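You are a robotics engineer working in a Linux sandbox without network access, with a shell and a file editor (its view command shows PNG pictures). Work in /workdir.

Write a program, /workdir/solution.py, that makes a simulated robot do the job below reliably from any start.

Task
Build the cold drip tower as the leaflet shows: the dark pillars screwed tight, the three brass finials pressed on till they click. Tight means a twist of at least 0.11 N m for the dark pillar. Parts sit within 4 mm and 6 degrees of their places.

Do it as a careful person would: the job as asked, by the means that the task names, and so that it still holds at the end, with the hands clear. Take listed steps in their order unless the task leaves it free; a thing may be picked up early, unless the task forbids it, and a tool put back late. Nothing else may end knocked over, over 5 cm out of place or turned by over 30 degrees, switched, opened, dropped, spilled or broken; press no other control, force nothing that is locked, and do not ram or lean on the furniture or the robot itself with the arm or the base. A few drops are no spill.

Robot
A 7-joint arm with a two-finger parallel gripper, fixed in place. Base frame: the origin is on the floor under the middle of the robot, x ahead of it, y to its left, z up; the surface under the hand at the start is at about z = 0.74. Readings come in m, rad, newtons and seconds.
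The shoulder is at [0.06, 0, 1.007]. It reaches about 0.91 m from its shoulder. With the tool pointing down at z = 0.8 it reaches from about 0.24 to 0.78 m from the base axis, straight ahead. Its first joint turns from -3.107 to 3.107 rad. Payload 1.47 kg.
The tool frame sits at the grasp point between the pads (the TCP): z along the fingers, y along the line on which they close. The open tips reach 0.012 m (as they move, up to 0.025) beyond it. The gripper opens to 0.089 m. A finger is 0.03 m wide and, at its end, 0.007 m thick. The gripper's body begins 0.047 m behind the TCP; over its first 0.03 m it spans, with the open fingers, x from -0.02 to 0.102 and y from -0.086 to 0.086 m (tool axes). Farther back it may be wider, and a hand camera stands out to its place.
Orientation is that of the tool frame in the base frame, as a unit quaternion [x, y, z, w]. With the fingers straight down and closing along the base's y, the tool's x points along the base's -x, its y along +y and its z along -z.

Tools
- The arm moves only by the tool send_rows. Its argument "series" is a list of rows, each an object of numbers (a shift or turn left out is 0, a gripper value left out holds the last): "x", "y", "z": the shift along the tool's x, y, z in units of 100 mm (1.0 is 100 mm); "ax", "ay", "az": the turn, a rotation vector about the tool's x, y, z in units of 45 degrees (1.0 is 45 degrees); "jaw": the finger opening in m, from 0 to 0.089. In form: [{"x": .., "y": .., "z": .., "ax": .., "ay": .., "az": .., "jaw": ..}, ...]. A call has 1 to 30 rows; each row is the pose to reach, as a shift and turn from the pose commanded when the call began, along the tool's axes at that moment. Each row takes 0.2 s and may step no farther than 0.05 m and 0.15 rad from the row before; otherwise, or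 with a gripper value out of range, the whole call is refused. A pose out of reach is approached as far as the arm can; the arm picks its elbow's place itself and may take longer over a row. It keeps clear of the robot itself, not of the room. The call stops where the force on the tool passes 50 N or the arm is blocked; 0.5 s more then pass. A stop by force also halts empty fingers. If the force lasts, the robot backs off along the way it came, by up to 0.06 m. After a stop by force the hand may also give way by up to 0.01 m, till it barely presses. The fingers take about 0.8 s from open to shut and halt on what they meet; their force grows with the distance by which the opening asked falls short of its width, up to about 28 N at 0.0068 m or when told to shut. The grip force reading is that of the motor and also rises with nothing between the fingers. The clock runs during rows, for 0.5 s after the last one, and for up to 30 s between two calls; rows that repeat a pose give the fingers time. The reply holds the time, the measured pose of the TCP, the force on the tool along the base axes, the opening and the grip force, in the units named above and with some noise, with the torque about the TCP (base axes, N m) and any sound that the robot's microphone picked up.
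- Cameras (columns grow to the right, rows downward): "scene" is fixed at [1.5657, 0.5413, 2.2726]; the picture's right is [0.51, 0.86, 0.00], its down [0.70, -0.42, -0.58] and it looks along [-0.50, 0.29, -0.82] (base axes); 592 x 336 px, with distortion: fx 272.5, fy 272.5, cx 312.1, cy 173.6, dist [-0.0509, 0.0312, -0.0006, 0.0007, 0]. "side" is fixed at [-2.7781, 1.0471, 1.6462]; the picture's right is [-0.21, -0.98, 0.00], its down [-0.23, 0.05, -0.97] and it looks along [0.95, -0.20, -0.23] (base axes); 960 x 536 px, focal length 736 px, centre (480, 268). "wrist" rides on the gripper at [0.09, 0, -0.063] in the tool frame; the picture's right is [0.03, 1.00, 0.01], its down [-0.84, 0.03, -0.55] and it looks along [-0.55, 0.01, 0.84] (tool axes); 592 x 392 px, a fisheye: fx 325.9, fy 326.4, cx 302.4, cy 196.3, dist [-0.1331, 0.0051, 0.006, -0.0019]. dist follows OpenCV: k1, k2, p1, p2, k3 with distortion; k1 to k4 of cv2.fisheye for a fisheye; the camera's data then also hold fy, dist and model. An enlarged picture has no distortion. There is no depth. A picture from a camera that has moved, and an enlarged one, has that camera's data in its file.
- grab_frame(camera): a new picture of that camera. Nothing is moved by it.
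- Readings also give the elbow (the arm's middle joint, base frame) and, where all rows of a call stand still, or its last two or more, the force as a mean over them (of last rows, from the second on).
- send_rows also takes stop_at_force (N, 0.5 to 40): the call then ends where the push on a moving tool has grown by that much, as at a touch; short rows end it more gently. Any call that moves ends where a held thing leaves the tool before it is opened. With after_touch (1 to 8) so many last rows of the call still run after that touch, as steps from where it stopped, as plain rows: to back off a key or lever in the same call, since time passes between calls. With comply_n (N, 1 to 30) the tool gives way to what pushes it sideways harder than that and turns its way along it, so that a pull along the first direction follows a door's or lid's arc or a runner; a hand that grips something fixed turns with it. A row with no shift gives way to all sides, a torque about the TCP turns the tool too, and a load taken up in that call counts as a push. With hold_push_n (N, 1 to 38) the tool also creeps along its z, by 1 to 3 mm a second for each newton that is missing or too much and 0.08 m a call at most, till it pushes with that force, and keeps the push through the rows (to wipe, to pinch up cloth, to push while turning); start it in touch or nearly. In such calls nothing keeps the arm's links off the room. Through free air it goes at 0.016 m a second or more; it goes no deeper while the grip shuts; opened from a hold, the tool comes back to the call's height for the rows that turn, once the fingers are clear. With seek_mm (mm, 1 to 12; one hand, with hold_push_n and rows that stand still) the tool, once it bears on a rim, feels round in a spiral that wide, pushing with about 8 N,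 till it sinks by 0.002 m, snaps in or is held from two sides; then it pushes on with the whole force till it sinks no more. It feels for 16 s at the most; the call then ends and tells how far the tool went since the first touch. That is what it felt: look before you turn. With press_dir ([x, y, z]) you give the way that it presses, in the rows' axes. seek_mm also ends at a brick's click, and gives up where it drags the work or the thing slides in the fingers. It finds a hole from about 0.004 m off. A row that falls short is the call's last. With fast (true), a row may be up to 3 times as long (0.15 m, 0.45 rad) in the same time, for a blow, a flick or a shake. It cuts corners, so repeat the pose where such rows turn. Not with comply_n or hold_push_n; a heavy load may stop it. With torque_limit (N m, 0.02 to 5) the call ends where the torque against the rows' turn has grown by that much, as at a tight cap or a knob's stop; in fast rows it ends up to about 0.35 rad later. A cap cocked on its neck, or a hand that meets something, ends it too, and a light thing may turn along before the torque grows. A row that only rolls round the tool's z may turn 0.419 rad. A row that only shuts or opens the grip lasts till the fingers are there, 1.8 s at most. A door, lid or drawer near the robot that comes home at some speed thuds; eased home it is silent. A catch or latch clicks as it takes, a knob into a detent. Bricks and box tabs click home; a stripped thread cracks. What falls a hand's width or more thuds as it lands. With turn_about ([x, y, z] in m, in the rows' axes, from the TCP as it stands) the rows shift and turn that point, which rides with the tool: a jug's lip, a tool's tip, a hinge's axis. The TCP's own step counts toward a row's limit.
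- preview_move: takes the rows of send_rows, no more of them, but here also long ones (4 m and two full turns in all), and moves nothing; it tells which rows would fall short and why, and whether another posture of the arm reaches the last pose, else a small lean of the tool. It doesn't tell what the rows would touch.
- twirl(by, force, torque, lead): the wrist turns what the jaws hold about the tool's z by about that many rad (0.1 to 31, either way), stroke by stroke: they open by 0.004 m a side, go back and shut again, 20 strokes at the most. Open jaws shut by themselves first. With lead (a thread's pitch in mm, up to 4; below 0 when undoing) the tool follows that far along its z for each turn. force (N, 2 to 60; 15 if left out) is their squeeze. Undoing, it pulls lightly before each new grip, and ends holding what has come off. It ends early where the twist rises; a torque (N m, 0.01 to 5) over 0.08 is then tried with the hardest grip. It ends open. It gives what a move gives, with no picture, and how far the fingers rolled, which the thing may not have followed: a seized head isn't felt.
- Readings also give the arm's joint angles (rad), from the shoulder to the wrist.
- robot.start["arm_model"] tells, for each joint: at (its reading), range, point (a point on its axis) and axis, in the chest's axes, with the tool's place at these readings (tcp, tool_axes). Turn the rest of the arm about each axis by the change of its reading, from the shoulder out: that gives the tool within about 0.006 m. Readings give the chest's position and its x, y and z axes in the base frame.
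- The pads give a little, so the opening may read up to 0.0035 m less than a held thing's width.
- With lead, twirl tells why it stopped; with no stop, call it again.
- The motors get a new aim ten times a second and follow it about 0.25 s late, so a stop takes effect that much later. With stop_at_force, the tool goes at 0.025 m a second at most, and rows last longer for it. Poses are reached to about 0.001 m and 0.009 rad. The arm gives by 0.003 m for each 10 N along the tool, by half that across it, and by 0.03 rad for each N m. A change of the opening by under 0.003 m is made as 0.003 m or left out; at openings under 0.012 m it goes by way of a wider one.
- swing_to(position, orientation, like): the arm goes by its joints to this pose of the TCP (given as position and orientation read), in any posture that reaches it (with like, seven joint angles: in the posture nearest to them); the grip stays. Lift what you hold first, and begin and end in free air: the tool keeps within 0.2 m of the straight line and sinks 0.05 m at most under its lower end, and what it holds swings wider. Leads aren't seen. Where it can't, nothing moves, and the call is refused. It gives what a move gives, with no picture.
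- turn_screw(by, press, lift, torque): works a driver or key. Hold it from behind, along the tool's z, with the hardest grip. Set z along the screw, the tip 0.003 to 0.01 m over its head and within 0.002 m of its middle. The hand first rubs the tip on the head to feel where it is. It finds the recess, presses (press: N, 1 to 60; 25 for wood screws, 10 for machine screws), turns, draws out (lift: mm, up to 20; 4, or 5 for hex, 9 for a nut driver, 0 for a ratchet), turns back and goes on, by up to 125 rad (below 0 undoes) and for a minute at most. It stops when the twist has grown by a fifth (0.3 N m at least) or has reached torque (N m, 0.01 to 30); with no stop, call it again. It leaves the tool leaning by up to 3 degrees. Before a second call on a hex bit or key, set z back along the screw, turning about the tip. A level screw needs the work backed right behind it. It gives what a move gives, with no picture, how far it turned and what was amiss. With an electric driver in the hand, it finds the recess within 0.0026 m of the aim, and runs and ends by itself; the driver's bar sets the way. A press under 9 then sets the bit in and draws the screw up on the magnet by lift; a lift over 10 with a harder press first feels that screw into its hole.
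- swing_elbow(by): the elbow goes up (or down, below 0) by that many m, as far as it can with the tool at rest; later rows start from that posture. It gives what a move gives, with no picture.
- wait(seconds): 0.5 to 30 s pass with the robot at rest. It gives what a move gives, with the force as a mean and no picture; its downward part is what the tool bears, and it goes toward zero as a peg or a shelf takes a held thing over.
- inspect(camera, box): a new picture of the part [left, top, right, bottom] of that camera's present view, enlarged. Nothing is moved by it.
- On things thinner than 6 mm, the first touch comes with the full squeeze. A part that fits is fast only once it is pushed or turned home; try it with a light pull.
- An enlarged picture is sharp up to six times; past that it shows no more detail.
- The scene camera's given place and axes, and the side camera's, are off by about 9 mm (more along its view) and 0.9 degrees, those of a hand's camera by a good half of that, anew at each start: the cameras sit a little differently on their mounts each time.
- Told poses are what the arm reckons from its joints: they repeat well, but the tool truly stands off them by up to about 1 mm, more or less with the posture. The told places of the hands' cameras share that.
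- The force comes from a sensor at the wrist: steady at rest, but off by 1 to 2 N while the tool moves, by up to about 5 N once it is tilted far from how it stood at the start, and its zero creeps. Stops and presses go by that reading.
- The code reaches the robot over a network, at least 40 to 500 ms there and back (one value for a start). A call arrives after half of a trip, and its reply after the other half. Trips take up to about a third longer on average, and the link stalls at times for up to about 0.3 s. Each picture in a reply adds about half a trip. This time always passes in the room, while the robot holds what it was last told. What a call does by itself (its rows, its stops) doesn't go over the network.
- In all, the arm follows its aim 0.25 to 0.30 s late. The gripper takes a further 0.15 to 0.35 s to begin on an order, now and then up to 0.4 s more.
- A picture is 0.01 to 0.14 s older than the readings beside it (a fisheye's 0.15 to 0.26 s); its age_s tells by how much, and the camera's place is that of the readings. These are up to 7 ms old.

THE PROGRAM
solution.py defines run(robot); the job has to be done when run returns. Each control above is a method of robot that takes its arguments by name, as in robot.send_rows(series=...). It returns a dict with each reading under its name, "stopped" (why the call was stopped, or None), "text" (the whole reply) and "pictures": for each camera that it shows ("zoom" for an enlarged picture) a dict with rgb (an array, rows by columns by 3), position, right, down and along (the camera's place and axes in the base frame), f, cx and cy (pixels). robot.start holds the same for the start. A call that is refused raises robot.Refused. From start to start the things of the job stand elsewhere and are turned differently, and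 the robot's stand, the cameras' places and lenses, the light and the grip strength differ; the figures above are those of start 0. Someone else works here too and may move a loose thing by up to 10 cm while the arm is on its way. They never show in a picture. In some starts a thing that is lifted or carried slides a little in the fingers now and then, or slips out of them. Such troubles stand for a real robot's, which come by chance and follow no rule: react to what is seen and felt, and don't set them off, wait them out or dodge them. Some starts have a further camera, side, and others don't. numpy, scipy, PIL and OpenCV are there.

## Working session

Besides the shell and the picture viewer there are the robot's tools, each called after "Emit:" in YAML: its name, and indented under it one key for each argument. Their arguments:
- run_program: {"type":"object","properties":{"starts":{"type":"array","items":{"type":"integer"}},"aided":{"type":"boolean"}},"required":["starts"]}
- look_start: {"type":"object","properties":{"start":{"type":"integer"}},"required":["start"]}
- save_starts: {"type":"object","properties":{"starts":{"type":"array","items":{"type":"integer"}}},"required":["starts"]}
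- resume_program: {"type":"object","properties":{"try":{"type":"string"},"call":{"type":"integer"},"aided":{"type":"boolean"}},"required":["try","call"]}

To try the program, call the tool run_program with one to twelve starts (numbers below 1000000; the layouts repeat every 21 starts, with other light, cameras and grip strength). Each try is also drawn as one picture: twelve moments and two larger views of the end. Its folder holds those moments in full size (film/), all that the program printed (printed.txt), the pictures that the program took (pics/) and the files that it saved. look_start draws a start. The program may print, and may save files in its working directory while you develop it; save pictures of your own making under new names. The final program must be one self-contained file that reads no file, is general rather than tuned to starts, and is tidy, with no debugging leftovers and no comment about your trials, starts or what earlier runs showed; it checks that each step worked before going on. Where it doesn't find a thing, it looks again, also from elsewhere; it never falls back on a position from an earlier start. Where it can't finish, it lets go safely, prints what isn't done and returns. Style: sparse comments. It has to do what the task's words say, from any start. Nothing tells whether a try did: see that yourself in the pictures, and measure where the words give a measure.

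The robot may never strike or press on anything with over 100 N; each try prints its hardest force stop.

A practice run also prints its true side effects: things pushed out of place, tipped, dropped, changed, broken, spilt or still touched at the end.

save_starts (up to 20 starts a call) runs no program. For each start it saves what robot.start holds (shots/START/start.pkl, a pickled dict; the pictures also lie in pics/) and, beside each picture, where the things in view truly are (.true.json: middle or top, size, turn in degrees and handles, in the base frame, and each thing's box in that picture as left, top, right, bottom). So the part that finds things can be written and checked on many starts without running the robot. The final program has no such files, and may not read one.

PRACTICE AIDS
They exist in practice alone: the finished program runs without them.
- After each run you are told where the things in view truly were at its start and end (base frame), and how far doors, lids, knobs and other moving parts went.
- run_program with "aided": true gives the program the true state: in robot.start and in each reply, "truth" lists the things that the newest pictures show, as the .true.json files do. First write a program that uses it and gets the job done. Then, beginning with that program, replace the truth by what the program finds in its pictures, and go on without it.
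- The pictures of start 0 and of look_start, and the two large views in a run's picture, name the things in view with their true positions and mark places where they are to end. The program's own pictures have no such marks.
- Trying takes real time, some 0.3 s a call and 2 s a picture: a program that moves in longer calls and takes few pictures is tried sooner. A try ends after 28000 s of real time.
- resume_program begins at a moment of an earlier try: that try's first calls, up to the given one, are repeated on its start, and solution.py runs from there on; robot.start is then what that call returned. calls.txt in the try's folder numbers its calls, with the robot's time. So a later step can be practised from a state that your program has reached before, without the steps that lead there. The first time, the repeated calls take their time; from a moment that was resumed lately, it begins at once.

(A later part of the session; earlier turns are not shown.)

```bash
cd /workdir && wc -l src/*.py && cat src/10_geometry.py src/15_parts.py
```

```text
  123 src/10_geometry.py
  166 src/15_parts.py
  337 src/20_view.py
  111 src/30_arm.py
  260 src/40_hand.py
  376 src/50_eye.py
  490 src/60_build.py
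 1863 total
"""Builds the cold drip tower, guided by the wrist camera and the force sensor."""
import contextlib
import copy
import functools
import heapq
import itertools
from dataclasses import dataclass, field

import cv2
import numpy as np
from scipy import ndimage
from scipy.optimize import least_squares
from scipy.sparse.csgraph import dijkstra
from scipy.spatial.distance import cdist
from scipy.spatial.transform import Rotation

MM = 0.001
EX, EY, UP = np.eye(3)


class Trouble(Exception):
    """A step did not work out, but may on another try."""


class Stuck(Exception):
    """The job cannot be finished."""


# ---------------------------------------------------------------- geometry

def norm(v):
    return np.linalg.norm(v, axis=-1)


def unit(v):
    return v / norm(v)[..., None]


def wrap(angle, period=2 * np.pi):
    return (angle + period / 2) % period - period / 2


def heading(angle):
    return np.stack([np.cos(angle), np.sin(angle), np.zeros_like(angle)], -1)


def bearing(v):
    return np.arctan2(v[..., 1], v[..., 0])


def at_height(p, z):
    return np.array([p[0], p[1], z])


def turn(vector):
    return Rotation.from_rotvec(vector).as_matrix()


def turn_of(matrix):
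    return Rotation.from_matrix(matrix).as_rotvec()


def angle_between(a, b):
    return np.arctan2(norm(np.cross(a, b)), a @ b)


def turn_onto(a, b):
    axis = np.cross(a, b)
    return turn(axis / (norm(axis) + 1e-12) * angle_between(a, b))


def tool_axes(azimuth, lean=0.0):
    """Fingers down and leaning towards azimuth, the side on which the camera sits."""
    out = heading(azimuth)
    z = np.sin(lean) * out - np.cos(lean) * UP
    x = np.cos(lean) * out + np.sin(lean) * UP
    return np.stack([x, np.cross(z, x), z], 1)


def spokes(count, normal=UP):
    return heading(np.arange(count) * 2 * np.pi / count) @ turn_onto(UP, normal).T


def shifted(pose, shift):
    return pose[0] + shift, pose[1]


def between(start, goal, step):
    """Poses along the straight way, the goal last."""
    spin = turn_of(goal[1] @ start[1].T)
    count = int(max(norm(goal[0] - start[0]) / step, norm(spin) / 0.12)) + 1
    return [(start[0] + k * (goal[0] - start[0]), turn(k * spin) @ start[1]) for k in np.arange(1, count + 1) / count]


def carried(balls, pose):
    return np.c_[pose[0] + balls[:, :3] @ pose[1].T, balls[:, 3]]


def post(foot, height, radius):
    """An upright cylinder in the form (foot, axis, length, radius)."""
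    return np.r_[foot, UP, height, radius]


def gaps(balls, cylinders):
    """For each ball (x, y, z, radius), its gap to the nearest of the cylinders."""
    centres, feet, axes = balls[:, :3], cylinders[:, :3], cylinders[:, 3:6]
    along = centres @ axes.T - (feet * axes).sum(1)
    beside = np.sqrt(np.maximum(cdist(centres, feet, "sqeuclidean") - along ** 2, 0)) - cylinders[:, 7]
    beyond = np.maximum(-along, along - cylinders[:, 6])
    distances = np.hypot(np.maximum(beside, 0), np.maximum(beyond, 0)) + np.minimum(np.maximum(beside, beyond), 0)
    return distances.min(1) - balls[:, 3]


def clearance(balls, cylinders):
    return gaps(np.atleast_2d(balls), cylinders).min()


def disc(radius, step):
    ticks = np.arange(-int(radius / step), int(radius / step) + 1) * step
    points = np.stack(np.meshgrid(ticks, ticks, [0.0]), -1).reshape(-1, 3)
    return points[norm(points) <= radius]


# ---------------------------------------------------------------- the kit
# Measures are millimetres of a kit with its pillars 66 mm from the middle; the scale is measured.

PITCH_RADIUS = 66
THIRDS = np.arange(3) * 2 * np.pi / 3


@dataclass(eq=False)
class Kind:
    """A part that is round about its axis; heights count from its lowest point."""
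    name: str
    stack: list                                  # cylinders (radius, top), from the bottom up
    rings: list                                  # edges (radius, height, degrees seen to each side)
    flanks: list = field(default_factory=list)   # outlines of cylinders (radius, bottom, top)
    domes: list = field(default_factory=list)    # outlines of balls (radius, height, from and to degrees)
    holes: list = field(default_factory=list)    # edges (radius, height) of the three pillar holes
    tints: list = field(default_factory=list)    # (radius, height, whether the colour there is warm)
    count: int = 1
    rest: float = 0                              # its height over the table in the kit
    on_side: float = np.pi / 2                   # its tilt when it lies on its side
    holds: list = field(default_factory=list)    # where to grip it (width, height, lowest height for the fingers)
    entry: float = 0                             # how far it slides into its seat
    proud: float = 0                             # how much of that is left to screwing or pressing

    @property
    def height(self):
        return self.stack[-1][1]

    @property
    def radius(self):
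        return max(radius for radius, _ in self.stack)


BASE = Kind("tower base", [(89, 28), (42, 35)], [(87.4, 28, 180), (41.7, 35, 180), (37.1, 35, 180)],
            holes=[(4.2, 28), (7.15, 28)], tints=[(20, 28, True), (80, 28, True)])
TOWER = Kind("tower", [(92, 320)], [])
INSERT = Kind("insert", [(7.15, 0)], [(4.2, 0, 180), (7.15, 0, 180)])
DARK = Kind("dark pillar", [(4, 10), (10.5, 118), (4, 141)], [(10.4, 11, 80), (10.3, 118, 150), (3.1, 141, 180)],
            [(10.4, 14, 116), (3.9, 122, 138)], tints=[(0, 60, True), (0, 85, True), (0, 110, True)],
            count=3, rest=10, holds=[(21, 104, 80), (21, 70, 45), (21, 35, 14)], entry=10, proud=5)
PALE = Kind("pale pillar", [(10.5, 130), (4, 150)], [(10.5, 2, 80), (10.4, 130, 150), (3.9, 149.2, 180)],
            [(10.5, 4, 128), (3.9, 134, 148)], tints=[(0, 70, True), (0, 100, True), (0, 125, True)],
            count=3, rest=20, holds=[(21, 116, 90), (21, 75, 50), (21, 35, 10)], entry=13)
CARAFE = Kind("glass carafe", [(36, 50), (31, 62), (25, 70), (22.4, 92)],
              [(22.4, 70, 180), (22.4, 85.8, 180), (36, 4.5, 80)], [(36.1, 5, 40), (22.4, 73, 83)],
              tints=[(22.4, 78, True), (22, 10, False)], holds=[(44.8, 84, 73), (72, 25, 8)], entry=7)
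SHELF = Kind("round shelf", [(82, 10)], [(81.4, 9.7, 180), (21.2, 10, 180)], holes=[(4.8, 10)],
             tints=[(35, 10, True), (74, 10, True)], count=2, rest=15, holds=[(67, 7, 1.5)], entry=23)
TUBE = Kind("glass tube", [(19.5, 12), (28, 85)], [(28.2, 66, 180), (28.2, 76.2, 180)], [(28.1, 15, 84)],
            tints=[(28.3, 71, False), (0, 40, False), (0, 64, False)], holds=[(56, 72, 50), (56, 36, 16)], entry=12)
BASKET = Kind("coffee basket", [(24, 60), (28, 70)], [(27.9, 69.7, 180), (23.8, 70, 180), (23.8, 0, 80)],
              [(24, 4, 45)], tints=[(8, 66, True), (36, 70, False)],
              on_side=1.5, holds=[(56, 67, 60.5), (48, 28, 8)], entry=60)
CUP = Kind("brass drip cup", [(3, 7), (6, 23), (20, 32), (25, 49)],
           [(25.1, 49, 180), (21.4, 49, 180), (25.1, 32, 180), (20.1, 24.5, 180)], [(25.3, 34, 48), (20.1, 25, 31), (6, 8, 20)],
           tints=[(12, 45, True), (23, 49, True)], rest=24, on_side=1.0, holds=[(50, 43, 35)], entry=12)
GLOBE = Kind("glass globe", [(19.8, 12), (28, 19), (37, 29), (44.5, 68), (39, 77), (33, 85), (27.4, 103)],
             [(27.3, 86, 180), (27.3, 99, 180)], [(27.3, 88, 97), (19.6, 3, 12)], [(44.4, 50, 60, 180)],
             tints=[(27.4, 92, False), (20, 50, False)], holds=[(54.4, 96, 86), (39.6, 5, -30)], entry=12)
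COVER = Kind("globe cover", [(23, 8), (29, 13), (10, 33)], [(23, 0, 180), (28.9, 13, 180), (9.6, 31.4, 180)],
             [(9.7, 23, 31)], tints=[(21, 13, True), (39, 13, False)],
             on_side=2.3, holds=[(19.5, 27, 15.5), (58, 11, 3)], entry=8)
FINIAL = Kind("brass finial", [(8.5, 11), (9.3, 24)], [(8.2, 0, 70)], [(8.45, 1, 10)], [(9.35, 15.4, 0, 110)],
              tints=[(0, 5, True), (0, 17, True)], count=3, on_side=1.5, holds=[(19, 15.4, 5)], entry=10, proud=3)
KIT = [SHELF, BASKET, COVER, GLOBE, CARAFE, TUBE, DARK, CUP, PALE, FINIAL]
GLASS = [CARAFE, TUBE, GLOBE]
BAND_SHOWN = 0.6                                 # the share of a band round a glass that shows its colour


@dataclass(eq=False)
class Part:
    """A part in its place; or, with arrays of feet and axes, a crowd of places that it may have."""
    kind: Kind
    size: float                # metres for each millimetre of its kind
    foot: np.ndarray
    axes: np.ndarray = field(default_factory=lambda: np.eye(3))
    score: float = 0.0

    def __getitem__(self, index):
        return self.placed(self.foot[index], self.axes[index] if self.axes.ndim == 3 else self.axes)

    @property
    def axis(self):
        return self.axes[..., 2]

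    @property
    def middle(self):
        return self.at(self.kind.height / 2)

    @property
    def top(self):
        return self.at(self.kind.height)

    @property
    def radius(self):
        return self.kind.radius * self.size

    @property
    def entry(self):
        return self.kind.entry * self.size

    @property
    def tilt(self):
        return angle_between(self.axis, UP)

    @property
    def lying(self):
        return np.sin(self.tilt) > 0.3

    @property
    def bottom(self):
        """The height of its lowest point."""
        heights = [0] + [top for _, top in self.kind.stack]
        return np.min([self.at(height)[..., 2] - radius * self.size * np.sin(self.tilt)
                       for k, (radius, _) in enumerate(self.kind.stack) for height in heights[k:k + 2]], 0)

    def at(self, height):
        return self.foot + height * self.size * self.axis

    def pillar_places(self, height):
        return self.at(height) + PITCH_RADIUS * self.size * heading(THIRDS) @ self.axes.T

    def cylinders(self):
        bottoms = [0] + [top for _, top in self.kind.stack]
        return np.array([np.r_[self.at(bottom), self.axis, (top - bottom) * self.size, radius * self.size]
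                         for bottom, (radius, top) in zip(bottoms, self.kind.stack)])

    def balls(self):
        balls = []
        for cylinder in self.cylinders():
            length, radius = cylinder[6:]
            thick = radius if radius < 12 * MM else min(8 * MM, length / 2)
            ring = (radius - thick) * spokes(int((radius - thick) / (3 * MM)) + 1, self.axis)
            for height in np.linspace(thick, length - thick, int(length / (18 * MM)) + 1):
                balls += [np.r_[point, thick] for point in cylinder[:3] + height * self.axis + ring]
        return np.array(balls)

    def placed(self, foot, axes=None, score=0.0):
        return Part(self.kind, self.size, foot, self.axes if axes is None else axes, score)

    def pointed(self, middle, axis):
        side = unit(np.cross(axis, [0.6, 0.8, 0.01]))
        return self.placed(middle - self.kind.height / 2 * self.size * axis, np.stack([side, np.cross(axis, side), axis], -1))

    def resting(self, spot, axis):
        """Along this axis, with its middle over the spot and its lowest point level with it."""
        part = self.pointed(spot, axis)
        return part.placed(part.foot + (spot[..., 2] - part.bottom)[..., None] * UP)

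    def nudged(self, change):
        """Shifted and turned about its middle."""
        spin = turn(change[3:])
        return self.placed(self.middle + change[:3] + spin @ (self.foot - self.middle), spin @ self.axes)

    def carried(self, pose):
        """From the tool frame into the base frame."""
        return self.placed(pose[0] + pose[1] @ self.foot, pose[1] @ self.axes)

    def seen_from(self, pose):
        """From the base frame into the tool frame."""
        return self.placed((self.foot - pose[0]) @ pose[1], pose[1].T @ self.axes, self.score)

    def update(self, seen):
        self.foot, self.axes, self.score = seen.foot, seen.axes, seen.score
```

```bash
cd /workdir && cat src/20_view.py
```

```text
# ---------------------------------------------------------------- pictures

class View:
    """A wrist picture with its camera, corrected by the error (shift, turn) of its mount."""

    def __init__(self, picture, mount):
        self.picture = picture
        self.tones = np.log(np.asarray(picture["rgb"], np.float32) + 25)
        self.warmth = self.tones[..., 0] - self.tones[..., 2]
        self.focal = np.array([picture["f"], picture.get("fy", picture["f"])])
        self.middle = np.array([picture["cx"], picture["cy"]]) - 0.5
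        self.fisheye = list(picture["dist"]) if picture.get("model") == "fisheye" else None
        self.clear = np.ones(self.tones.shape[:2], np.float32)
        self.fresh = 1.0
        self.remount(mount)

    def remount(self, mount):
        told = np.stack([self.picture[name] for name in ("right", "down", "along")], 1)
        self.origin = self.picture["position"] + told @ mount[:3]
        self.axes = told @ turn(mount[3:])

    def project(self, points):
        local = (points - self.origin) @ self.axes
        if self.fisheye is None:
            flat = local[..., :2] / np.maximum(local[..., 2:], 1e-4)
        else:
            off = np.hypot(local[..., 0], local[..., 1]) + 1e-12
            angle = np.arctan2(off, local[..., 2])
            bent = angle * np.polyval(np.r_[self.fisheye[::-1], 1], angle ** 2)
            flat = local[..., :2] * (np.where(angle < 0.93, bent, 9) / off)[..., None]
        return flat * self.focal + self.middle

    def rays(self, pixels):
        flat = cv2.fisheye.undistortPoints(((pixels - self.middle) / self.focal)[None], np.eye(3), np.array(self.fisheye))
        return unit(np.c_[flat[0], np.ones(len(pixels))] @ self.axes.T)

    def facing(self, points, least=0.7):
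        return np.flatnonzero(unit(points - self.origin) @ self.axes[:, 2] > least)

    def pixel_size(self, point):
        return norm(point - self.origin) / self.focal[0]

    def hide(self, points):
        """Marks what lies behind the hull of these points as not to be seen."""
        pixels = self.project(points[self.facing(points, 0.6 if self.fisheye else 0.3)])
        if len(pixels) > 2:
            cv2.fillConvexPoly(self.clear, cv2.convexHull(np.round(pixels).astype(np.int32)), 0)

    def without(self, parts):
        """The same view with these parts blotted out."""
        view = copy.copy(self)
        view.clear = self.clear.copy()
        for cylinder in (cylinder for part in parts for cylinder in part.cylinders()):
            rim = cylinder[:3] + (cylinder[7] + 1.5 * MM) * spokes(24, cylinder[3:6])
            view.hide(np.vstack([rim, rim + cylinder[6] * cylinder[3:6]]))
        return view

    def since(self, earlier, level):
        """The same view, in which edges count only where it differs from an earlier one from the same place."""
        rays = self.rays(np.indices(self.clear.shape)[::-1].reshape(2, -1).T.copy())
        points = self.origin + rays * ((level - self.origin[2]) / np.minimum(rays[:, 2:], -0.1))
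        before = lookup(earlier.tones, earlier.project(points).reshape(*self.clear.shape, 2))
        now, before = (cv2.GaussianBlur(tones, (0, 0), 1) for tones in (self.tones, before))
        now -= np.median(now - before, (0, 1))
        change = norm(now - np.clip(now, cv2.erode(before, None), cv2.dilate(before, None)))
        view = copy.copy(self)
        view.fresh = cv2.dilate(np.clip(cv2.blur(change, (3, 3)) / 0.04 - 0.7, 0, 1), None, iterations=3)
        return view

    def edge_field(self, blur):
        """Direction of the edges as a doubled angle, about 1 long at any clear edge."""
        smooth = cv2.GaussianBlur(self.tones, (0, 0), blur)
        across, down = (cv2.Sobel(smooth, cv2.CV_32F, *order, scale=blur / 8) for order in ((1, 0), (0, 1)))
        xx, yy, xy = (across ** 2).sum(2), (down ** 2).sum(2), (across * down).sum(2)
        weight = self.clear * self.fresh / (xx + yy + 0.04 ** 2)
        return np.dstack([(xx - yy) * weight, 2 * xy * weight, self.clear])

    def silhouettes(self, point, neutral):
        """The same view with nothing in it but the shapes of brass things, free of reflections."""
        width = int(2 * MM / self.pixel_size(point)) * 2 + 1
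        glare = (self.picture["rgb"][..., 0] > 248).astype(np.float32)
        glare *= cv2.blur(glare, (12 * width, 12 * width)) < 0.3
        brass = np.clip(cv2.GaussianBlur(self.warmth + 0.8 * glare, (0, 0), 0.7) - neutral, 0.25, 0.8)
        brass = cv2.morphologyEx(brass, cv2.MORPH_CLOSE, cv2.getStructuringElement(cv2.MORPH_ELLIPSE, (width, width)))
        view = copy.copy(self)
        view.tones, view.warmth = np.dstack([brass] * 3), brass + neutral - 0.25
        return view


def lookup(image, pixels):
    return cv2.remap(image, pixels.astype(np.float32), None, cv2.INTER_LINEAR)


def nearest(views, point):
    return sorted(views, key=lambda view: norm(view.origin - point))[:4]


def arc(radius, first, last, spacing):
    count = int(np.sqrt(radius * 20) * np.radians(last - first) / spacing) + 1
    angles = np.radians(first + (last - first) * (np.arange(count) + 0.5) / count)
    return [(np.cos(angle), side * np.sin(angle)) for angle in angles for side in (-1, 1)]


@functools.cache
def edge_points(kind, spacing, holes):
    """Places and directions of the edges: to the front, sideways, along the axis, across the ray, along x and y."""
    circles = [(*ring, 0, 0) for ring in kind.rings]
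    circles += [(*hole, 180, x, y) for hole in kind.holes if holes for x, y, _ in PITCH_RADIUS * heading(THIRDS)]
    rows = [[(radius * cos, radius * sin, height, 0, x, y), (-sin, cos, 0, 0, 0, 0)]
            for radius, height, seen, x, y in circles for cos, sin in arc(radius, 0, seen, spacing)]
    rows += [[(0, radius * sin, height, radius * cos, 0, 0), (0, cos, 0, -sin, 0, 0)]
             for radius, height, first, last in kind.domes for cos, sin in arc(radius, first, last, spacing)]
    rows += [[(0, side * radius, height, 0, 0, 0), (0, 0, 1, 0, 0, 0)] for radius, bottom, top in kind.flanks
             for height in np.linspace(bottom, top, int((top - bottom) / spacing) + 2) for side in (-1, 1)]
    return np.moveaxis(np.array(rows), 1, 0)


@functools.cache
def unhidden(kind, spacing, holes):
    """Which edge points the part leaves in sight, when seen at every tenth degree from its axis."""
    points, angles = edge_points(kind, spacing, holes)[0][:, :3], np.radians(np.arange(5, 190, 10))
    rays = np.stack([np.sin(angles) * np.sign(np.cos(angles)), 0 * angles, np.cos(angles)], 1)
    probes = points[:, None] + np.arange(2, 90, 2)[:, None] * rays[:, None, None]
    radii, tops = np.array([(0, 0.7)] + kind.stack + [(0, np.inf)]).T
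    inside = norm(probes[..., :2]) < radii[np.searchsorted(tops - 0.5, probes[..., 2])] - 1.2
    return ~inside.any(2) | (kind in GLASS + [FINIAL])


def outline(part, view, spacing, holes=True):
    """For each place of the part: pixels along its edges, their normals, and their shares of its length."""
    places, directions = edge_points(part.kind, spacing, holes)
    ray = unit(view.origin - np.atleast_2d(part.middle))
    side, upward = unit(np.cross(part.axis, ray) + 1e-9), np.clip((ray * part.axis).sum(1), -1, 1)
    front = np.cross(side, part.axis) * np.where(upward < 0, -1, 1)[:, None]
    frames = np.stack(np.broadcast_arrays(front, side, part.axis, np.cross(ray, side), part.axes[..., 0], part.axes[..., 1]), 1)
    points, directions = part.foot[..., None, :] + part.size * places @ frames, directions @ frames
    pixels = view.project(points)
    along = unit(view.project(points + 1e-4 * directions) - pixels + 1e-12)
    lengths = np.sqrt(1.001 - (directions * unit(points - view.origin)).sum(2) ** 2)
    lengths *= 1e-6 + unhidden(part.kind, spacing, holes)[np.degrees(np.arccos(upward)).astype(int) // 10]
    return pixels, along[..., ::-1] * [1, -1], lengths / lengths.sum(1, keepdims=True)


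def edge_scores(crowd, views, step):
    """How well the outline lies on edges, from 0 to 1, for each place of a part."""
    total, seen = np.zeros((2, len(crowd.foot)))
    for view in views:
        near = view.facing(crowd.middle)
        if not len(near):
            continue
        edges = view.edge_field(max(0.8, 0.4 * step / np.median(view.pixel_size(crowd.foot[near]))))
        for batch in np.array_split(near, len(near) // 1000 + 1):
            pixels, normals, shares = outline(crowd[batch], view, 4 if crowd.kind is FINIAL else 9, False)
            found, (nx, ny) = lookup(edges, pixels), np.moveaxis(normals, 2, 0)
            total[batch] += (shares * (found[..., 0] * (nx * nx - ny * ny) + found[..., 1] * 2 * nx * ny)).sum(1)
            seen[batch] += (shares * found[..., 2]).sum(1)
    return total / np.maximum(seen, min(1.5, 0.8 * seen.max(initial=0.3)))


def tint_scores(crowd, views, neutral):
    """How well the colours are met, from 0 to 1, for each place of a part."""
    total, seen = np.zeros((2, len(crowd.kind.tints), len(crowd.foot)))
    for view in views:
        warmth = np.dstack([view.warmth, view.clear])
        near = view.facing(crowd.middle)
        for batch in np.array_split(near, len(near) // 20000 + 1) if len(near) else []:
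            for index, (radius, height, tint) in enumerate(crowd.kind.tints):
                ring = crowd.size * (height * crowd.axis + radius * spokes(8 if radius else 1, crowd.axis))
                found = lookup(warmth, view.project(crowd.foot[batch, None] + ring))
                excess = found[..., 0] - neutral
                met = np.clip(excess / 0.15 - 0.6 if tint else 2 - excess / 0.17, 0, 1)
                total[index, batch] += (met * found[..., 1]).mean(1) / (BAND_SHOWN if tint and crowd.kind in GLASS else 1)
                seen[index, batch] += found[..., 1].mean(1)
    return ((total + 0.02) / (seen + 0.05)).min(0)


def edge_offsets(view, pixels, normals, reach):
    """Distance in pixels along each normal to the likeliest edge, and that edge's weight."""
    reach = max(reach, 1.5)
    step = max(0.5, reach / 12)
    offsets = np.arange(-np.ceil(reach / step) - 3, np.ceil(reach / step) + 4) * step
    line = pixels[:, None] + offsets[:, None] * normals[:, None]
    along = normals[:, None, ::-1] * [1, -1]
    tones = sum(np.exp(0.5 * lookup(view.tones, line + k * along)) for k in (-2, -1, 0, 1, 2))
    slope = norm(ndimage.gaussian_filter1d(tones, max(1, 1 / step), 1, order=1)) / step
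    slope /= tones.mean((1, 2))[:, None]
    before, here, after = slope[:, 2:-4], slope[:, 3:-3], slope[:, 4:-2]
    strength = here / (here + 0.02)
    merit = strength * (here >= before) * (here > after) * np.exp(-(offsets[3:-3] / reach) ** 2)
    best = np.arange(len(pixels)), merit.argmax(1)
    fine = 0.5 * (after - before)[best] / np.maximum((2 * here - before - after)[best], 1e-9)
    clear = lookup(view.clear, line[:, 3:-3]).min(1) > 0.9
    weight = np.clip(here[best] / 0.012 - 0.4, 0, 1) * (merit[best] > 0) * clear
    return offsets[3:-3][best[1]] + np.clip(fine, -1, 1) * step, weight, clear


def refine(part, views, slack, reach=2 * MM, frame=np.eye(3)):
    """Fits the outline to the edges; slack is the doubt about its shift and turn along frame's axes."""
    basis = np.kron(np.eye(2), frame) * slack
    state, fitted = np.zeros(6), part
    for width in np.geomspace(reach, 0.6 * MM, 6):
        slopes, misses, weights, met, seen = [], [], [], 0, 0
        for view in views:
            (pixels,), (normals,), (shares,) = outline(fitted, view, 2)
            pixel = view.pixel_size(fitted.middle)
            miss, weight, clear = edge_offsets(view, pixels, normals, width / pixel)
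            moved = [outline(part.nudged(basis @ (state + step)), view, 2)[0][0] for step in 1e-3 * np.eye(6)]
            slopes.append(((np.array(moved) - pixels) * normals).sum(2).T * 1e3 * pixel)
            misses.append(miss * pixel)
            weights.append(weight * shares / shares.max() / (0.5 * MM + pixel) ** 2)
            met += shares @ (weight * (np.abs(miss) * pixel < 0.4 * MM + 0.5 * pixel))
            seen += shares @ clear
        slope, miss, weight = np.vstack(slopes), np.concatenate(misses), np.concatenate(weights)
        change = np.zeros(6)
        for spread in (1, 0.5, 0.3, 0.3):
            trust = weight / (1 + ((miss - slope @ change) / (spread * width)) ** 2)
            change = np.linalg.solve((slope.T * trust) @ slope + np.eye(6), (slope.T * trust) @ miss - state)
        state += change
        fitted = part.nudged(basis @ state)
        fitted.score = met / max(seen, 0.3)
    return fitted


def search(guesses, views, shifts, step, neutral=None, count=1):
    """The best distinct places of a part among the guesses, each tried at all the shifts."""
    found = []
    for guess in guesses:
        feet = guess.foot + shifts
        tint = np.ones(len(feet)) if neutral is None else tint_scores(guess.placed(feet), views, neutral)
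        feet, tint = feet[tint > 0.41], tint[tint > 0.41]
        scores = edge_scores(guess.placed(feet), views, step) * np.minimum(1, tint / 0.7)
        for _ in range(count if len(feet) else 0):
            best = scores.argmax()
            found.append(guess.placed(feet[best], score=scores[best]))
            scores[norm(feet - feet[best]) < 1.6 * guess.kind.radius * guess.size] = -1
    distinct = []
    for part in sorted(found, key=lambda part: -part.score):
        if all(norm(part.middle - other.middle) > 1.6 * part.kind.radius * part.size for other in distinct):
            distinct.append(part)
    return distinct[:count]


def hunt(part, views, spot, spread, count):
    """The likeliest distinct poses of a part that rests any way up about this spot, or a little higher."""
    chance, half = np.random.default_rng(0), part.kind.height / 2 * part.size
    coarse, lever = min(8 * MM, 0.45 * half + 0.1 * part.radius), max(half, part.radius)
    axes = unit(chance.normal(size=(30000, 3)) * [1, 1, 0.5]) + chance.choice([0, 0, 0, 0, 0, 2, 9, -9], (30000, 1)) * UP
    spots = spot + spread * (chance.choice(disc(1, 0.02), len(axes)) + (chance.random((len(axes), 1)) ** 2 - 0.1) * UP)
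    crowd = part.resting(spots, unit(np.abs(axes) * UP + axes + 2 * UP if part.kind is SHELF else axes))
    scores, found = edge_scores(crowd, views, coarse), []
    while len(found) < count and scores.max() > 0:
        first = crowd[scores.argmax()]
        alike = np.flatnonzero((norm(crowd.middle - first.middle) < lever) & (crowd.axis @ first.axis > 0) & (scores > 0))
        leaders, scores[alike] = crowd[alike[np.argsort(-scores[alike])[:100]]], 0
        for step in np.geomspace(coarse, 1.5 * MM, 8):
            noise = chance.normal(size=(3, len(leaders.foot), 2000 // len(leaders.foot), 3))
            noise[:2] *= np.linspace(0, 0.8 * step, noise.shape[2])[:, None]
            middles = leaders.middle[:, None] + 0.7 * noise[0] + 0.6 * noise[2, ..., :1] * noise[1]
            young = part.pointed(middles.reshape(-1, 3), unit(leaders.axis[:, None] + noise[1] / lever).reshape(-1, 3))
            merits = edge_scores(young, views, step).reshape(noise.shape[1:3])
            kept = np.argsort(-merits.max(1))[:len(merits) * 2 // 3 + 1]
            leaders = young[kept * merits.shape[1] + merits[kept].argmax(1)]
        found.append(part.placed(leaders.foot[0], leaders.axes[0], merits.max()))
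    return sorted(found, key=lambda pose: -pose.score)


def spin_to_holes(part, views):
    """The base or a shelf, turned about its axis so that its holes lie on the dark spots."""
    angles = np.radians(np.arange(360))
    rings = np.array([PITCH_RADIUS + off for off in (-1.5, 1.5, -8, 8)])[:, None, None] * heading(angles)
    points = part.at(part.kind.holes[0][1]) + part.size * rings @ part.axes.T
    darkness = np.zeros(360)
    for view in views:
        pixels = view.project(points)
        red = lookup(view.tones, pixels)[..., 0]
        darkness += (red[2:].min(0) - red[:2].mean(0)) * (lookup(view.clear, pixels).min(0) > 0.9)
    darkness = ndimage.gaussian_filter1d(darkness.reshape(3, 120).sum(0), 2, mode="wrap")
    return part.placed(part.foot, part.axes @ turn(angles[darkness.argmax()] * UP))


def shade(pillar, views):
    """How much lighter a standing pillar is than the board round its foot."""
    points = np.stack([np.linspace(pillar.at(60), pillar.at(110), 12), pillar.at(5) + 19 * MM * spokes(12)])
    reds = [lookup(view.tones, view.project(points))[..., 0] for view in views]
    return np.median([np.median(body) - np.percentile(board, 70) for body, board in reds])


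def stereo_points(views):
    """Points of the room that two successive views have in common."""
    sift, features, points = cv2.SIFT_create(contrastThreshold=0.015), [], []
    for view in views:
        spots, looks = sift.detectAndCompute(view.picture["rgb"], view.clear.astype(np.uint8))
        if len(spots) > 2:
            features.append((view.origin, view.rays(np.array([spot.pt for spot in spots]) - 0.25), looks))
    for (here, rays, looks), (there, next_rays, next_looks) in zip(features, features[1:]):
        meeting = np.abs(unit(np.cross(rays, there - here)) @ next_rays.T) < 0.007
        for pair in cv2.BFMatcher().knnMatch(looks, next_looks, 2, mask=meeting.astype(np.uint8)):
            if len(pair) == 2 and pair[0].distance < min(0.6 * pair[1].distance, 250):
                ray, other = rays[pair[0].queryIdx], next_rays[pair[0].trainIdx]
                points.append(here + np.linalg.lstsq(np.c_[ray, -other], there - here, rcond=None)[0][0] * ray)
    return np.reshape(points, (-1, 3))


def paper_edge(views, line, outward):
    """How far beyond this line on the leaflet its light paper ends."""
    offsets, fall, seen = np.arange(-40, 60) * MM, 0, 5
    for view in views:
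        strip = lookup(np.dstack([view.tones[..., 0], view.clear]), view.project(line[:, None] + offsets[:, None] * outward))
        inner, outer = strip[:, :-6], strip[:, 6:]
        clear = inner[..., 1] * outer[..., 1] > 0.99
        fall, seen = fall + ((inner - outer)[..., 0] * clear).sum(0), seen + clear.sum(0)
    return offsets[6:][np.argmax(fall / seen)] if max(fall / seen) > 0.12 else 0.03


def leaflet_cylinders(views, points, table):
    """The leaflet, which is the largest sloping plane among the points, as a pile of level cylinders."""
    points = points[(points[:, 2] > table + 0.02) & (points[:, 2] < table + 0.35) & (norm(points[:, :2]) < 1.2)]
    sheet, chance = [], np.random.default_rng(0)
    for _ in range(2000 if len(points) > 40 else 0):
        a, b, c = chance.choice(points, 3, replace=False)
        normal = unit(np.cross(b - a, c - a) + 1e-12)
        near = points[(np.abs((points - a) @ normal) < 5 * MM) & (norm(points - (a + b + c) / 3) < 0.3)]
        if len(near) > len(sheet) and 0.2 < abs(normal[2]) < 0.85:
            sheet = near
    if len(sheet) < 40:
        return []
    middle = sheet.mean(0)
    normal = np.linalg.svd(sheet - middle, full_matrices=False)[2][2]
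    across = unit(np.cross(UP, normal))
    slope = np.cross(normal, across)
    line = middle + np.outer(table - middle[2] + np.arange(0.004, 0.3, 0.012), slope / slope[2])
    left, right = np.percentile((sheet - middle) @ across, [1, 99])
    left -= paper_edge(views, line + left * across, -across)
    right += paper_edge(views, line + right * across, across)
    return [np.r_[point + left * across, across, right - left, 8 * MM] for point in line]
```

```bash
cd /workdir && cat src/30_arm.py src/40_hand.py
```

```text
# ---------------------------------------------------------------- the arm

OPEN = 0.089
# Balls about the wrist: back along the forearm, along the elbow's axis, along the wrist's, to the tool's, along that; radius.
LINKS = MM * np.array([(0, 0, 0, 0, 0, 52), (0, 0, -65, 0, 0, 50), (60, 0, -75, 0, 0, 42), (115, 0, -55, 0, 0, 42),
                       (160, 0, -5, 0, 0, 50), (215, 0, 0, 0, 0, 50), (280, 0, 0, 0, 0, 58), (290, -70, 0, 0, 0, 65),
                       (0, 0, 15, 0, 0, 52), (0, 0, 15, 76, -10, 52), (0, 0, 0, 76, 0, 52), (0, 0, 0, 76, 50, 50)])


class Arm:
    """Kinematics of the arm, used to try motions before they are made."""

    def __init__(self, start):
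        model, chest = start["arm_model"], np.array(start["chest position"])
        self.at = np.array(model["at"])
        self.low, self.high = np.array(model["range"]).T
        self.points = np.array(model["point"] + [model["tcp"]]) + chest
        self.axes = unit(np.array(model["axis"]))
        self.tool = Rotation.from_matrix(np.array(model["tool_axes"]).T).as_matrix()
        self.skew = np.array([np.cross(np.eye(3), axis) for axis in self.axes])
        self.shoulder = self.points[0]

    def forward(self, joints):
        """Joint points with the TCP last, joint axes, and the tool's axes."""
        change = (joints - self.at)[:, None, None]
        turns = np.eye(3) + np.sin(change) * self.skew + (1 - np.cos(change)) * self.skew @ self.skew
        frames = np.array(list(itertools.accumulate(turns, np.matmul)))
        links = np.einsum("nij,nj->ni", frames, np.diff(self.points, axis=0))
        points = np.cumsum(np.vstack([self.shoulder, links]), 0)
        return points, np.einsum("nij,nj->ni", frames, self.axes), frames[-1] @ self.tool

    def pose(self, joints):
        points, _, axes = self.forward(joints)
        return points[-1], axes

    def azimuth(self, point):
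        return bearing(point - self.shoulder)

    def reach(self, point):
        return norm((point - self.shoulder)[..., :2])

    def place(self, azimuth, reach, height):
        return at_height(self.shoulder + reach * heading(azimuth), height)

    def attitude(self, pose):
        """The tool's roll and its leans outwards and sideways, as seen from the shoulder."""
        axes = turn(-self.azimuth(pose[0]) * UP) @ pose[1]
        lean = turn_onto(-UP, axes[:, 2])
        sideways, inward, _ = turn_of(lean)
        return bearing(lean.T @ axes[:, 0]), -inward, sideways

    def solve(self, pose, seed=None, elbow=0.0):
        """The joints for the pose, onward from the seed or else with the elbow turned this far aside; or None."""
        roll, outward, sideways = self.attitude(pose)
        guess = [self.azimuth(pose[0]) - 0.6 * elbow, 0.2, elbow, 1.7, sideways, 1.3 - 0.5 * outward, -roll]
        joints, free = np.array(guess if seed is None else seed), (np.arange(7) != 2) | (seed is not None)
        for _ in range(25):
            points, pivots, tool = self.forward(joints)
            error = np.r_[pose[0] - points[-1], 0.3 * turn_of(pose[1] @ tool.T)]
            if norm(error) < 0.3 * MM:
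                return joints
            jacobian = np.c_[np.cross(pivots, points[-1] - points[:7]), 0.3 * pivots][free]
            step = np.linalg.solve(jacobian @ jacobian.T + 1e-4 * np.eye(free.sum()), jacobian @ error)
            joints[free] += step / max(1, 2 * np.abs(step).max())
        return None

    def comfortable(self, joints):
        """Whether every joint has room to spare, with the elbow and the wrist not stretched."""
        return np.all((joints > self.low + 0.12) & (joints < self.high - 0.12)) and joints[3] > 0.65 and joints[5] > 0.15

    def swing(self, start, end, step):
        """Postures from start to end, between which the hand moves by about this step."""
        shares = np.linspace(0, 1, 9)
        poses = [self.pose(start + share * (end - start)) for share in shares]
        pace = max(max(norm(a[0] - b[0]), 0.2 * norm(turn_of(a[1].T @ b[1]))) for a, b in zip(poses, poses[1:]))
        return np.linspace(start, end, int(pace / shares[1] / step) + 2)[1:]

    def balls(self, joints):
        """The forearm and the wrist, which bulge sideways along the axes of their joints."""
        points, axes, _ = self.forward(joints)
        frame = np.array([-axes[4], axes[3], axes[5], np.cross(axes[6], axes[5]), axes[6]])
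        return np.c_[points[5] + LINKS[:, :5] @ frame, LINKS[:, 5]]


def fingertip(opening):
    """How far the tips reach beyond the TCP at this opening."""
    return np.sqrt(0.055 ** 2 - (opening / 2 - 0.009) ** 2) - 0.030


def finger_corners(opening):
    sections = [(x, y, -back) for back, thick in ((0, 8), (42, 17)) for x in (-15.5, 15.5) for y in (0, thick)]
    return np.array(sections) * MM + [0, opening / 2, fingertip(opening)]


def finger_balls(opening):
    half, tip = opening / 2 / MM, fingertip(opening) / MM
    finger = [(x, half + 3.5, tip - back, 4) for x in (-12, 0, 12) for back in (4, 12)]
    finger += [(x, half + size, tip - back, size) for x in (-9, 9) for back, size in ((22, 6), (33, 8))]
    finger += [(0, half + 14, tip - 47, 15), (0, half + 25, tip - 62, 16), (0, half / 2 + 35, tip / 2 - 76, 18)]
    return np.array(finger) * MM


def hand_balls(opening):
    """The gripper with its camera as balls (x, y, z, radius) in the tool frame."""
    body = np.array([(0, 0, -67, 20), (0, 22, -105, 40), (0, -22, -105, 40), (0, 0, -145, 44), (0, 0, -195, 46),
                     (0, 0, -247, 50), (95, 0, -75, 30), (68, 0, -110, 14), (45, 0, -135, 14),
                     (-50, 12, -112, 22), (-50, -12, -112, 22), (-50, 0, -135, 22)]) * MM
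    finger = finger_balls(min(opening, OPEN))
    return np.vstack([finger, finger * [1, -1, 1, 1], body])


# ---------------------------------------------------------------- moving

MARGIN = 15 * MM
SLIDE = 25 * MM                # room under a carried part, should it slide in the fingers
CRUISE = 0.11                  # the height over the table that longer ways keep to
VIAS = [(0.6, 0.35), (0.3, 0.35), (0.48, 0.48), (0.38, 0.56)]   # reaches and heights by which a way may lead


class Room:
    """All that the hand has to keep clear of."""

    def __init__(self):
        self.table = 0.74
        self.fixtures = []
        self.racks = []            # low posts where wood was seen beside a part
        self.homes = []            # the parts as they were first seen
        self.loose = []
        self.tower = []

    @property
    def plate(self):
        """The topmost of the base and the shelves in the tower."""
        return [part for part in self.tower if part.kind.holes][-1]

    def move_tower(self, plate):
        before = self.plate.foot, self.plate.axes
        for part in self.tower:
            part.update(part.seen_from(before).carried((plate.foot, plate.axes)))

    def cylinders(self, without=None):
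        parts = [part.cylinders() for part in self.loose + self.tower if part is not without]
        return np.vstack([post(np.zeros(3), self.table, 2)] + self.fixtures + self.racks + parts)


class Hand:
    def __init__(self, robot, room):
        self.robot, self.room, self.arm = robot, room, Arm(robot.start)
        self.held = None           # the part in the fingers, in the tool frame
        self.clamp = 0.0           # the opening at which they closed on it
        self.sounds = ""
        self.note(robot.start)

    def note(self, reading):
        self.reading = reading
        self.pose = np.array(reading["position"]), Rotation.from_quat(reading["orientation"]).as_matrix()
        self.aim = self.pose
        self.opening = reading["grip_width"]
        self.joints = np.array(reading["joint angles"])
        self.sounds += " ".join(line for line in reading["text"].splitlines() if line.startswith("heard"))
        if self.held and self.opening < self.clamp - 5 * MM:
            raise Trouble(f"the {self.held.kind.name} slipped from the fingers")

    @property
    def load(self):
        return [self.held.carried(self.pose)] if self.held else []

    @property
    def snapped(self):
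        return "snap" in self.sounds or "click" in self.sounds

    def rows(self, poses):
        (origin, axes), spin, rows = self.aim, np.zeros(3), []
        for place, tool in poses:
            short = turn_of(axes.T @ tool)
            spin = min((short, short - 2 * np.pi * unit(short + 1e-12)), key=lambda option: norm(option - spin))
            step = np.r_[(place - origin) @ axes / 0.1, spin / (np.pi / 4)]
            rows.append(dict(zip(("x", "y", "z", "ax", "ay", "az"), step.tolist())))
        return rows

    def follow(self, poses, jaw=None, **options):
        """Goes through the poses, a row each; tells whether it got to the end."""
        for first in range(0, len(poses), 30):
            batch = poses[first:first + 30]
            rows = self.rows(batch)
            if jaw is not None:
                rows[0]["jaw"] = float(np.clip(jaw, 0, OPEN))
            self.note(self.robot.send_rows(series=rows, **options))
            if self.reading["stopped"] or "hold_push_n" in options:
                return False
            self.aim = batch[-1]
        return True

    def line(self, goal, step=0.03, **options):
        return self.follow(between(self.aim, goal, step) + [goal], **options)

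    def feel(self, shift, force=4, step=4 * MM):
        """Shifts gently; tells whether it touched something on the way."""
        start, way = self.aim, unit(shift)
        touched = not self.line(shifted(start, shift), step, stop_at_force=force)
        if touched:
            self.aim = shifted(start, (self.pose[0] - start[0]) @ way * way)
        return touched

    def settle(self, goal, point=np.zeros(3)):
        """Goes to the goal and trims the pose until this point of the tool frame is in place."""
        if not self.line(goal, 5 * MM, stop_at_force=5):
            raise Trouble("the hand met something in its way")
        for gain in (0.8, 0.6, 0.5):
            error = goal[0] + goal[1] @ point - self.pose[0] - self.pose[1] @ point
            skew = turn_of(goal[1] @ self.pose[1].T)
            if norm(error[:2]) < 0.5 * MM and abs(error[2]) < 1.2 * MM and norm(skew) < 0.008:
                break
            axes = turn(gain * skew * (norm(skew) > 0.005)) @ self.aim[1]
            self.line((self.aim[0] + gain * error + (self.aim[1] - axes) @ point, axes))

    def grip(self, opening):
        self.follow([self.aim] * 2, jaw=opening)

    def rest(self):
        """Lets the arm come to a standstill, since pictures are older than the readings."""
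        self.follow([self.aim])

    def balls(self, opening=None):
        """The hand and what it holds, with the fingers both as they are and at this opening."""
        balls = [hand_balls(width) for width in (self.opening, opening) if width is not None]
        return np.vstack(balls + [self.held.balls()] if self.held else balls)

    def posture(self, pose, cylinders, seed=None, elbows=(0, 0.6, -0.6, 1.1, -1.1)):
        """Joints for the pose that keep the arm clear, with the elbow turned aside where it has to be; or None."""
        for elbow in elbows if seed is None else (0,):
            joints = self.arm.solve(pose, seed, elbow)
            easy = joints is not None and self.arm.comfortable(joints)
            if easy and clearance(self.arm.balls(joints), cylinders) > MARGIN:
                return joints
            if not easy and not elbow:
                break
        return None

    def trace(self, poses):
        """The joints with which the arm would end after these rows; None if it would not stay clear."""
        joints, cylinders = self.joints, self.room.cylinders()
        for pose in poses:
            if (joints := self.posture(pose, cylinders, joints)) is None:
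                break
        return joints

    def fits(self, pose, opening=None, seed=None):
        cylinders = self.room.cylinders()
        return clearance(carried(self.balls(opening), pose), cylinders) > MARGIN and self.posture(pose, cylinders, seed) is not None

    def approaches(self, pose, joints, balls, cylinders):
        """Postures in free air from which the hand comes straight down to this pose."""
        tightest = min(clearance(carried(balls, pose), cylinders) - MM, 3 * MM)
        for rise in np.arange(0, 0.4, 0.02):
            raised = shifted(pose, rise * UP)
            gap = clearance(carried(balls, raised), cylinders)
            joints = self.posture(raised, cylinders, joints)
            if joints is None or gap < tightest:
                return
            if gap > MARGIN:
                yield joints

    def free(self, postures, balls, cylinders, caution=0.0):
        """Whether a motion through these postures is clear, the more so where it is fast."""
        return all(clearance(np.vstack([carried(balls, self.arm.pose(joints)), self.arm.balls(joints)]), cylinders)
                   > 0.9 * MARGIN + caution * min(k, len(postures) - 1 - k, 5) / 5 for k, joints in enumerate(postures))

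    def route(self, goal, seed, balls, caution, slide, floor):
        """Postures of the shortest clear way of this form: straight up, by the joints above the floor, straight down."""
        arm, cylinders, vias = self.arm, self.room.cylinders(), []
        ends = list(self.approaches(goal, seed, balls, cylinders))[::2]
        starts = [arm.solve(shifted(self.aim, rise * UP), self.joints) for rise in np.arange(0, 0.64, 0.045) ** 2]
        for pose, (reach, height) in itertools.product((self.aim, goal), VIAS):
            azimuth = arm.azimuth(pose[0])
            for axes in pose[1], tool_axes(azimuth + np.clip(arm.attitude(pose)[0], -2.5, 2.5)):
                vias.append(self.posture((arm.place(azimuth, reach, self.room.table + height), axes), cylinders, elbows=[0]))
        cylinders[0, 6] += floor
        cylinders[:, 2] += slide
        starts, ends, vias = ([joints for joints in postures if joints is not None and self.free([joints], balls, cylinders)]
                              for postures in (starts, ends, vias))
        nodes, reached = ends + vias + starts, set()
        places = [arm.pose(joints)[0] for joints in nodes]
        queue = [(norm(places[k] - self.aim[0]), [k]) for k in range(len(ends + vias), len(nodes))]
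        while queue:
            cost, way = heapq.heappop(queue)
            here = way[-1]
            swing = arm.swing(nodes[way[-2]], nodes[here], 0.02) if len(way) > 1 and here not in reached else []
            if here in reached or not self.free(swing, balls, cylinders, caution):
                continue
            if here < len(ends):
                return [nodes[k] for k in way]
            reached.add(here)
            for k in range(len(ends + vias)):
                length = norm(places[k] - places[here]) + 0.1 * np.abs(nodes[k] - nodes[here]).max() + 0.05
                heapq.heappush(queue, (cost + length + (k < len(ends)) * norm(places[k] - goal[0]), way + [k]))
        return None

    def lowest(self, place, axes, balls, cylinders):
        """The lowest pose over this place at which the hand can carry a part."""
        pose = at_height(place, self.room.table + 0.7), axes
        while (gap := clearance(carried(balls, pose), cylinders)) > MARGIN:
            pose = shifted(pose, -max(gap - MARGIN, 5 * MM) * UP)
        return shifted(pose, (SLIDE + MARGIN - gap) * UP)

    def low_way(self, goal, roll, step=0.02):
        """The cost and poses of a way that keeps the held part close over the table, where a fall does least harm."""
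        arm, cylinders, balls, (origin, axes) = self.arm, self.room.cylinders(), self.balls(), self.aim
        chord = at_height(goal[0] - origin, 0)
        count, aside = int(norm(chord) / step) + 1, step * unit(np.cross(chord, UP))
        cells = list(itertools.product(range(-3, count + 1), range(-2, 8)))
        places = origin + cells @ np.array([chord / count, aside * np.sign(aside @ (origin - arm.shoulder))])
        angles = arm.azimuth(places) - arm.azimuth(origin) + roll * np.clip(1.3 * np.array(cells)[:, 0] / count, 0, 1)
        poses = [self.lowest(place, turn(angle * UP) @ axes, balls, cylinders) for place, angle in zip(places, angles)]
        rises = np.array([9 if self.posture(pose, cylinders, elbows=[0]) is None else max(pose[0][2] - origin[2], -0.02) for pose in poses])
        lengths = cdist(places, places)
        risks = (lengths + np.abs(rises - rises[:, None])) * (np.maximum(rises, rises[:, None]) + 0.05)
        costs, onward = dijkstra(risks * (lengths < 1.5 * step), indices=cells.index((count, 0)), return_predecessors=True)
        way = [cells.index((0, 0))]
        while onward[way[-1]] >= 0:
            way.append(onward[way[-1]])
        rises = ndimage.grey_closing(ndimage.maximum_filter1d(rises[way], 3), 5)
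        rises = rises[:np.flatnonzero(rises < rises[len(way) // 3:].min() + 0.03)[-1] + 1]
        poses = [(places[k] + rise * UP, poses[k][1]) for k, rise in zip(way, rises)]
        return (costs[way[0]], poses) if self.trace(poses) is not None else (np.inf, [])

    def swing(self, end):
        """Goes by the joints, in stretches short enough to stay near the straight line."""
        stages = np.linspace(self.joints, end, int(np.abs(end - self.joints)[:6].max()) + 2)
        for before, joints in zip(stages, stages[1:]):
            position, axes = self.arm.pose(joints)
            try:
                self.note(self.robot.swing_to(position=position.tolist(), like=joints.tolist(),
                                              orientation=Rotation.from_matrix(axes).as_quat().tolist()))
            except self.robot.Refused:
                self.follow([self.arm.pose(posture) for posture in self.arm.swing(before, joints, 0.025)])
            if self.reading["stopped"]:
                return False
            self.aim = position, axes
        return True

    def travel(self, goal, opening=None, seed=None):
        """Goes to the goal through free air, gently with a part; the fingers take their opening once they are clear."""
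        arm, balls, step = self.arm, self.balls(opening), 0.025 if self.held else 0.04
        distance = norm((goal[0] - self.aim[0])[:2])
        if self.held and distance > 0.15:
            rolls = arm.attitude(goal)[0] - arm.attitude(self.aim)[0], 0
            low = min((self.low_way(goal, roll) for roll in rolls), key=lambda way: way[0])[1]
            if low and self.follow([pose for leg in zip([self.aim] + low, low + low[-1:]) for pose in between(*leg, 0.03)]):
                distance = 0
        terms = itertools.product((0.025, 0), (SLIDE, 0) if self.held else (0,), (CRUISE, 0) if distance > 0.05 else (0,))
        way = next(filter(None, (self.route(goal, seed, balls, *term) for term in terms)), None)
        if not way:
            raise Trouble("there is no clear way for the hand")
        up, down = between(self.aim, arm.pose(way[0]), step), between(arm.pose(way[-1]), goal, step)
        legs = [[arm.pose(joints) for joints in arm.swing(start, end, step)] for start, end in zip(way, way[1:])]
        rows = [pose for leg in [up, *legs, down] for pose in leg + leg[-1:]]
        if self.held and (joints := self.trace(rows)) is not None and abs(joints[2] - way[-1][2]) < 0.6:
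            arrived = self.follow(rows)
        else:
            arrived = self.is_at(up[-1]) or self.follow(up)
            if not self.held and opening is not None and abs(self.opening - opening) > 3 * MM:
                self.grip(opening)
            arrived = arrived and all(map(self.swing, way[1:])) and (self.is_at(goal) or self.follow(down))
        if not arrived or not self.is_at(goal):
            raise Trouble(f"the hand was held up: {self.reading['stopped'] or 'the arm falls short'}")

    def is_at(self, pose):
        return norm(self.pose[0] - pose[0]) < 5 * MM and norm(turn_of(pose[1].T @ self.pose[1])) < 0.03
```

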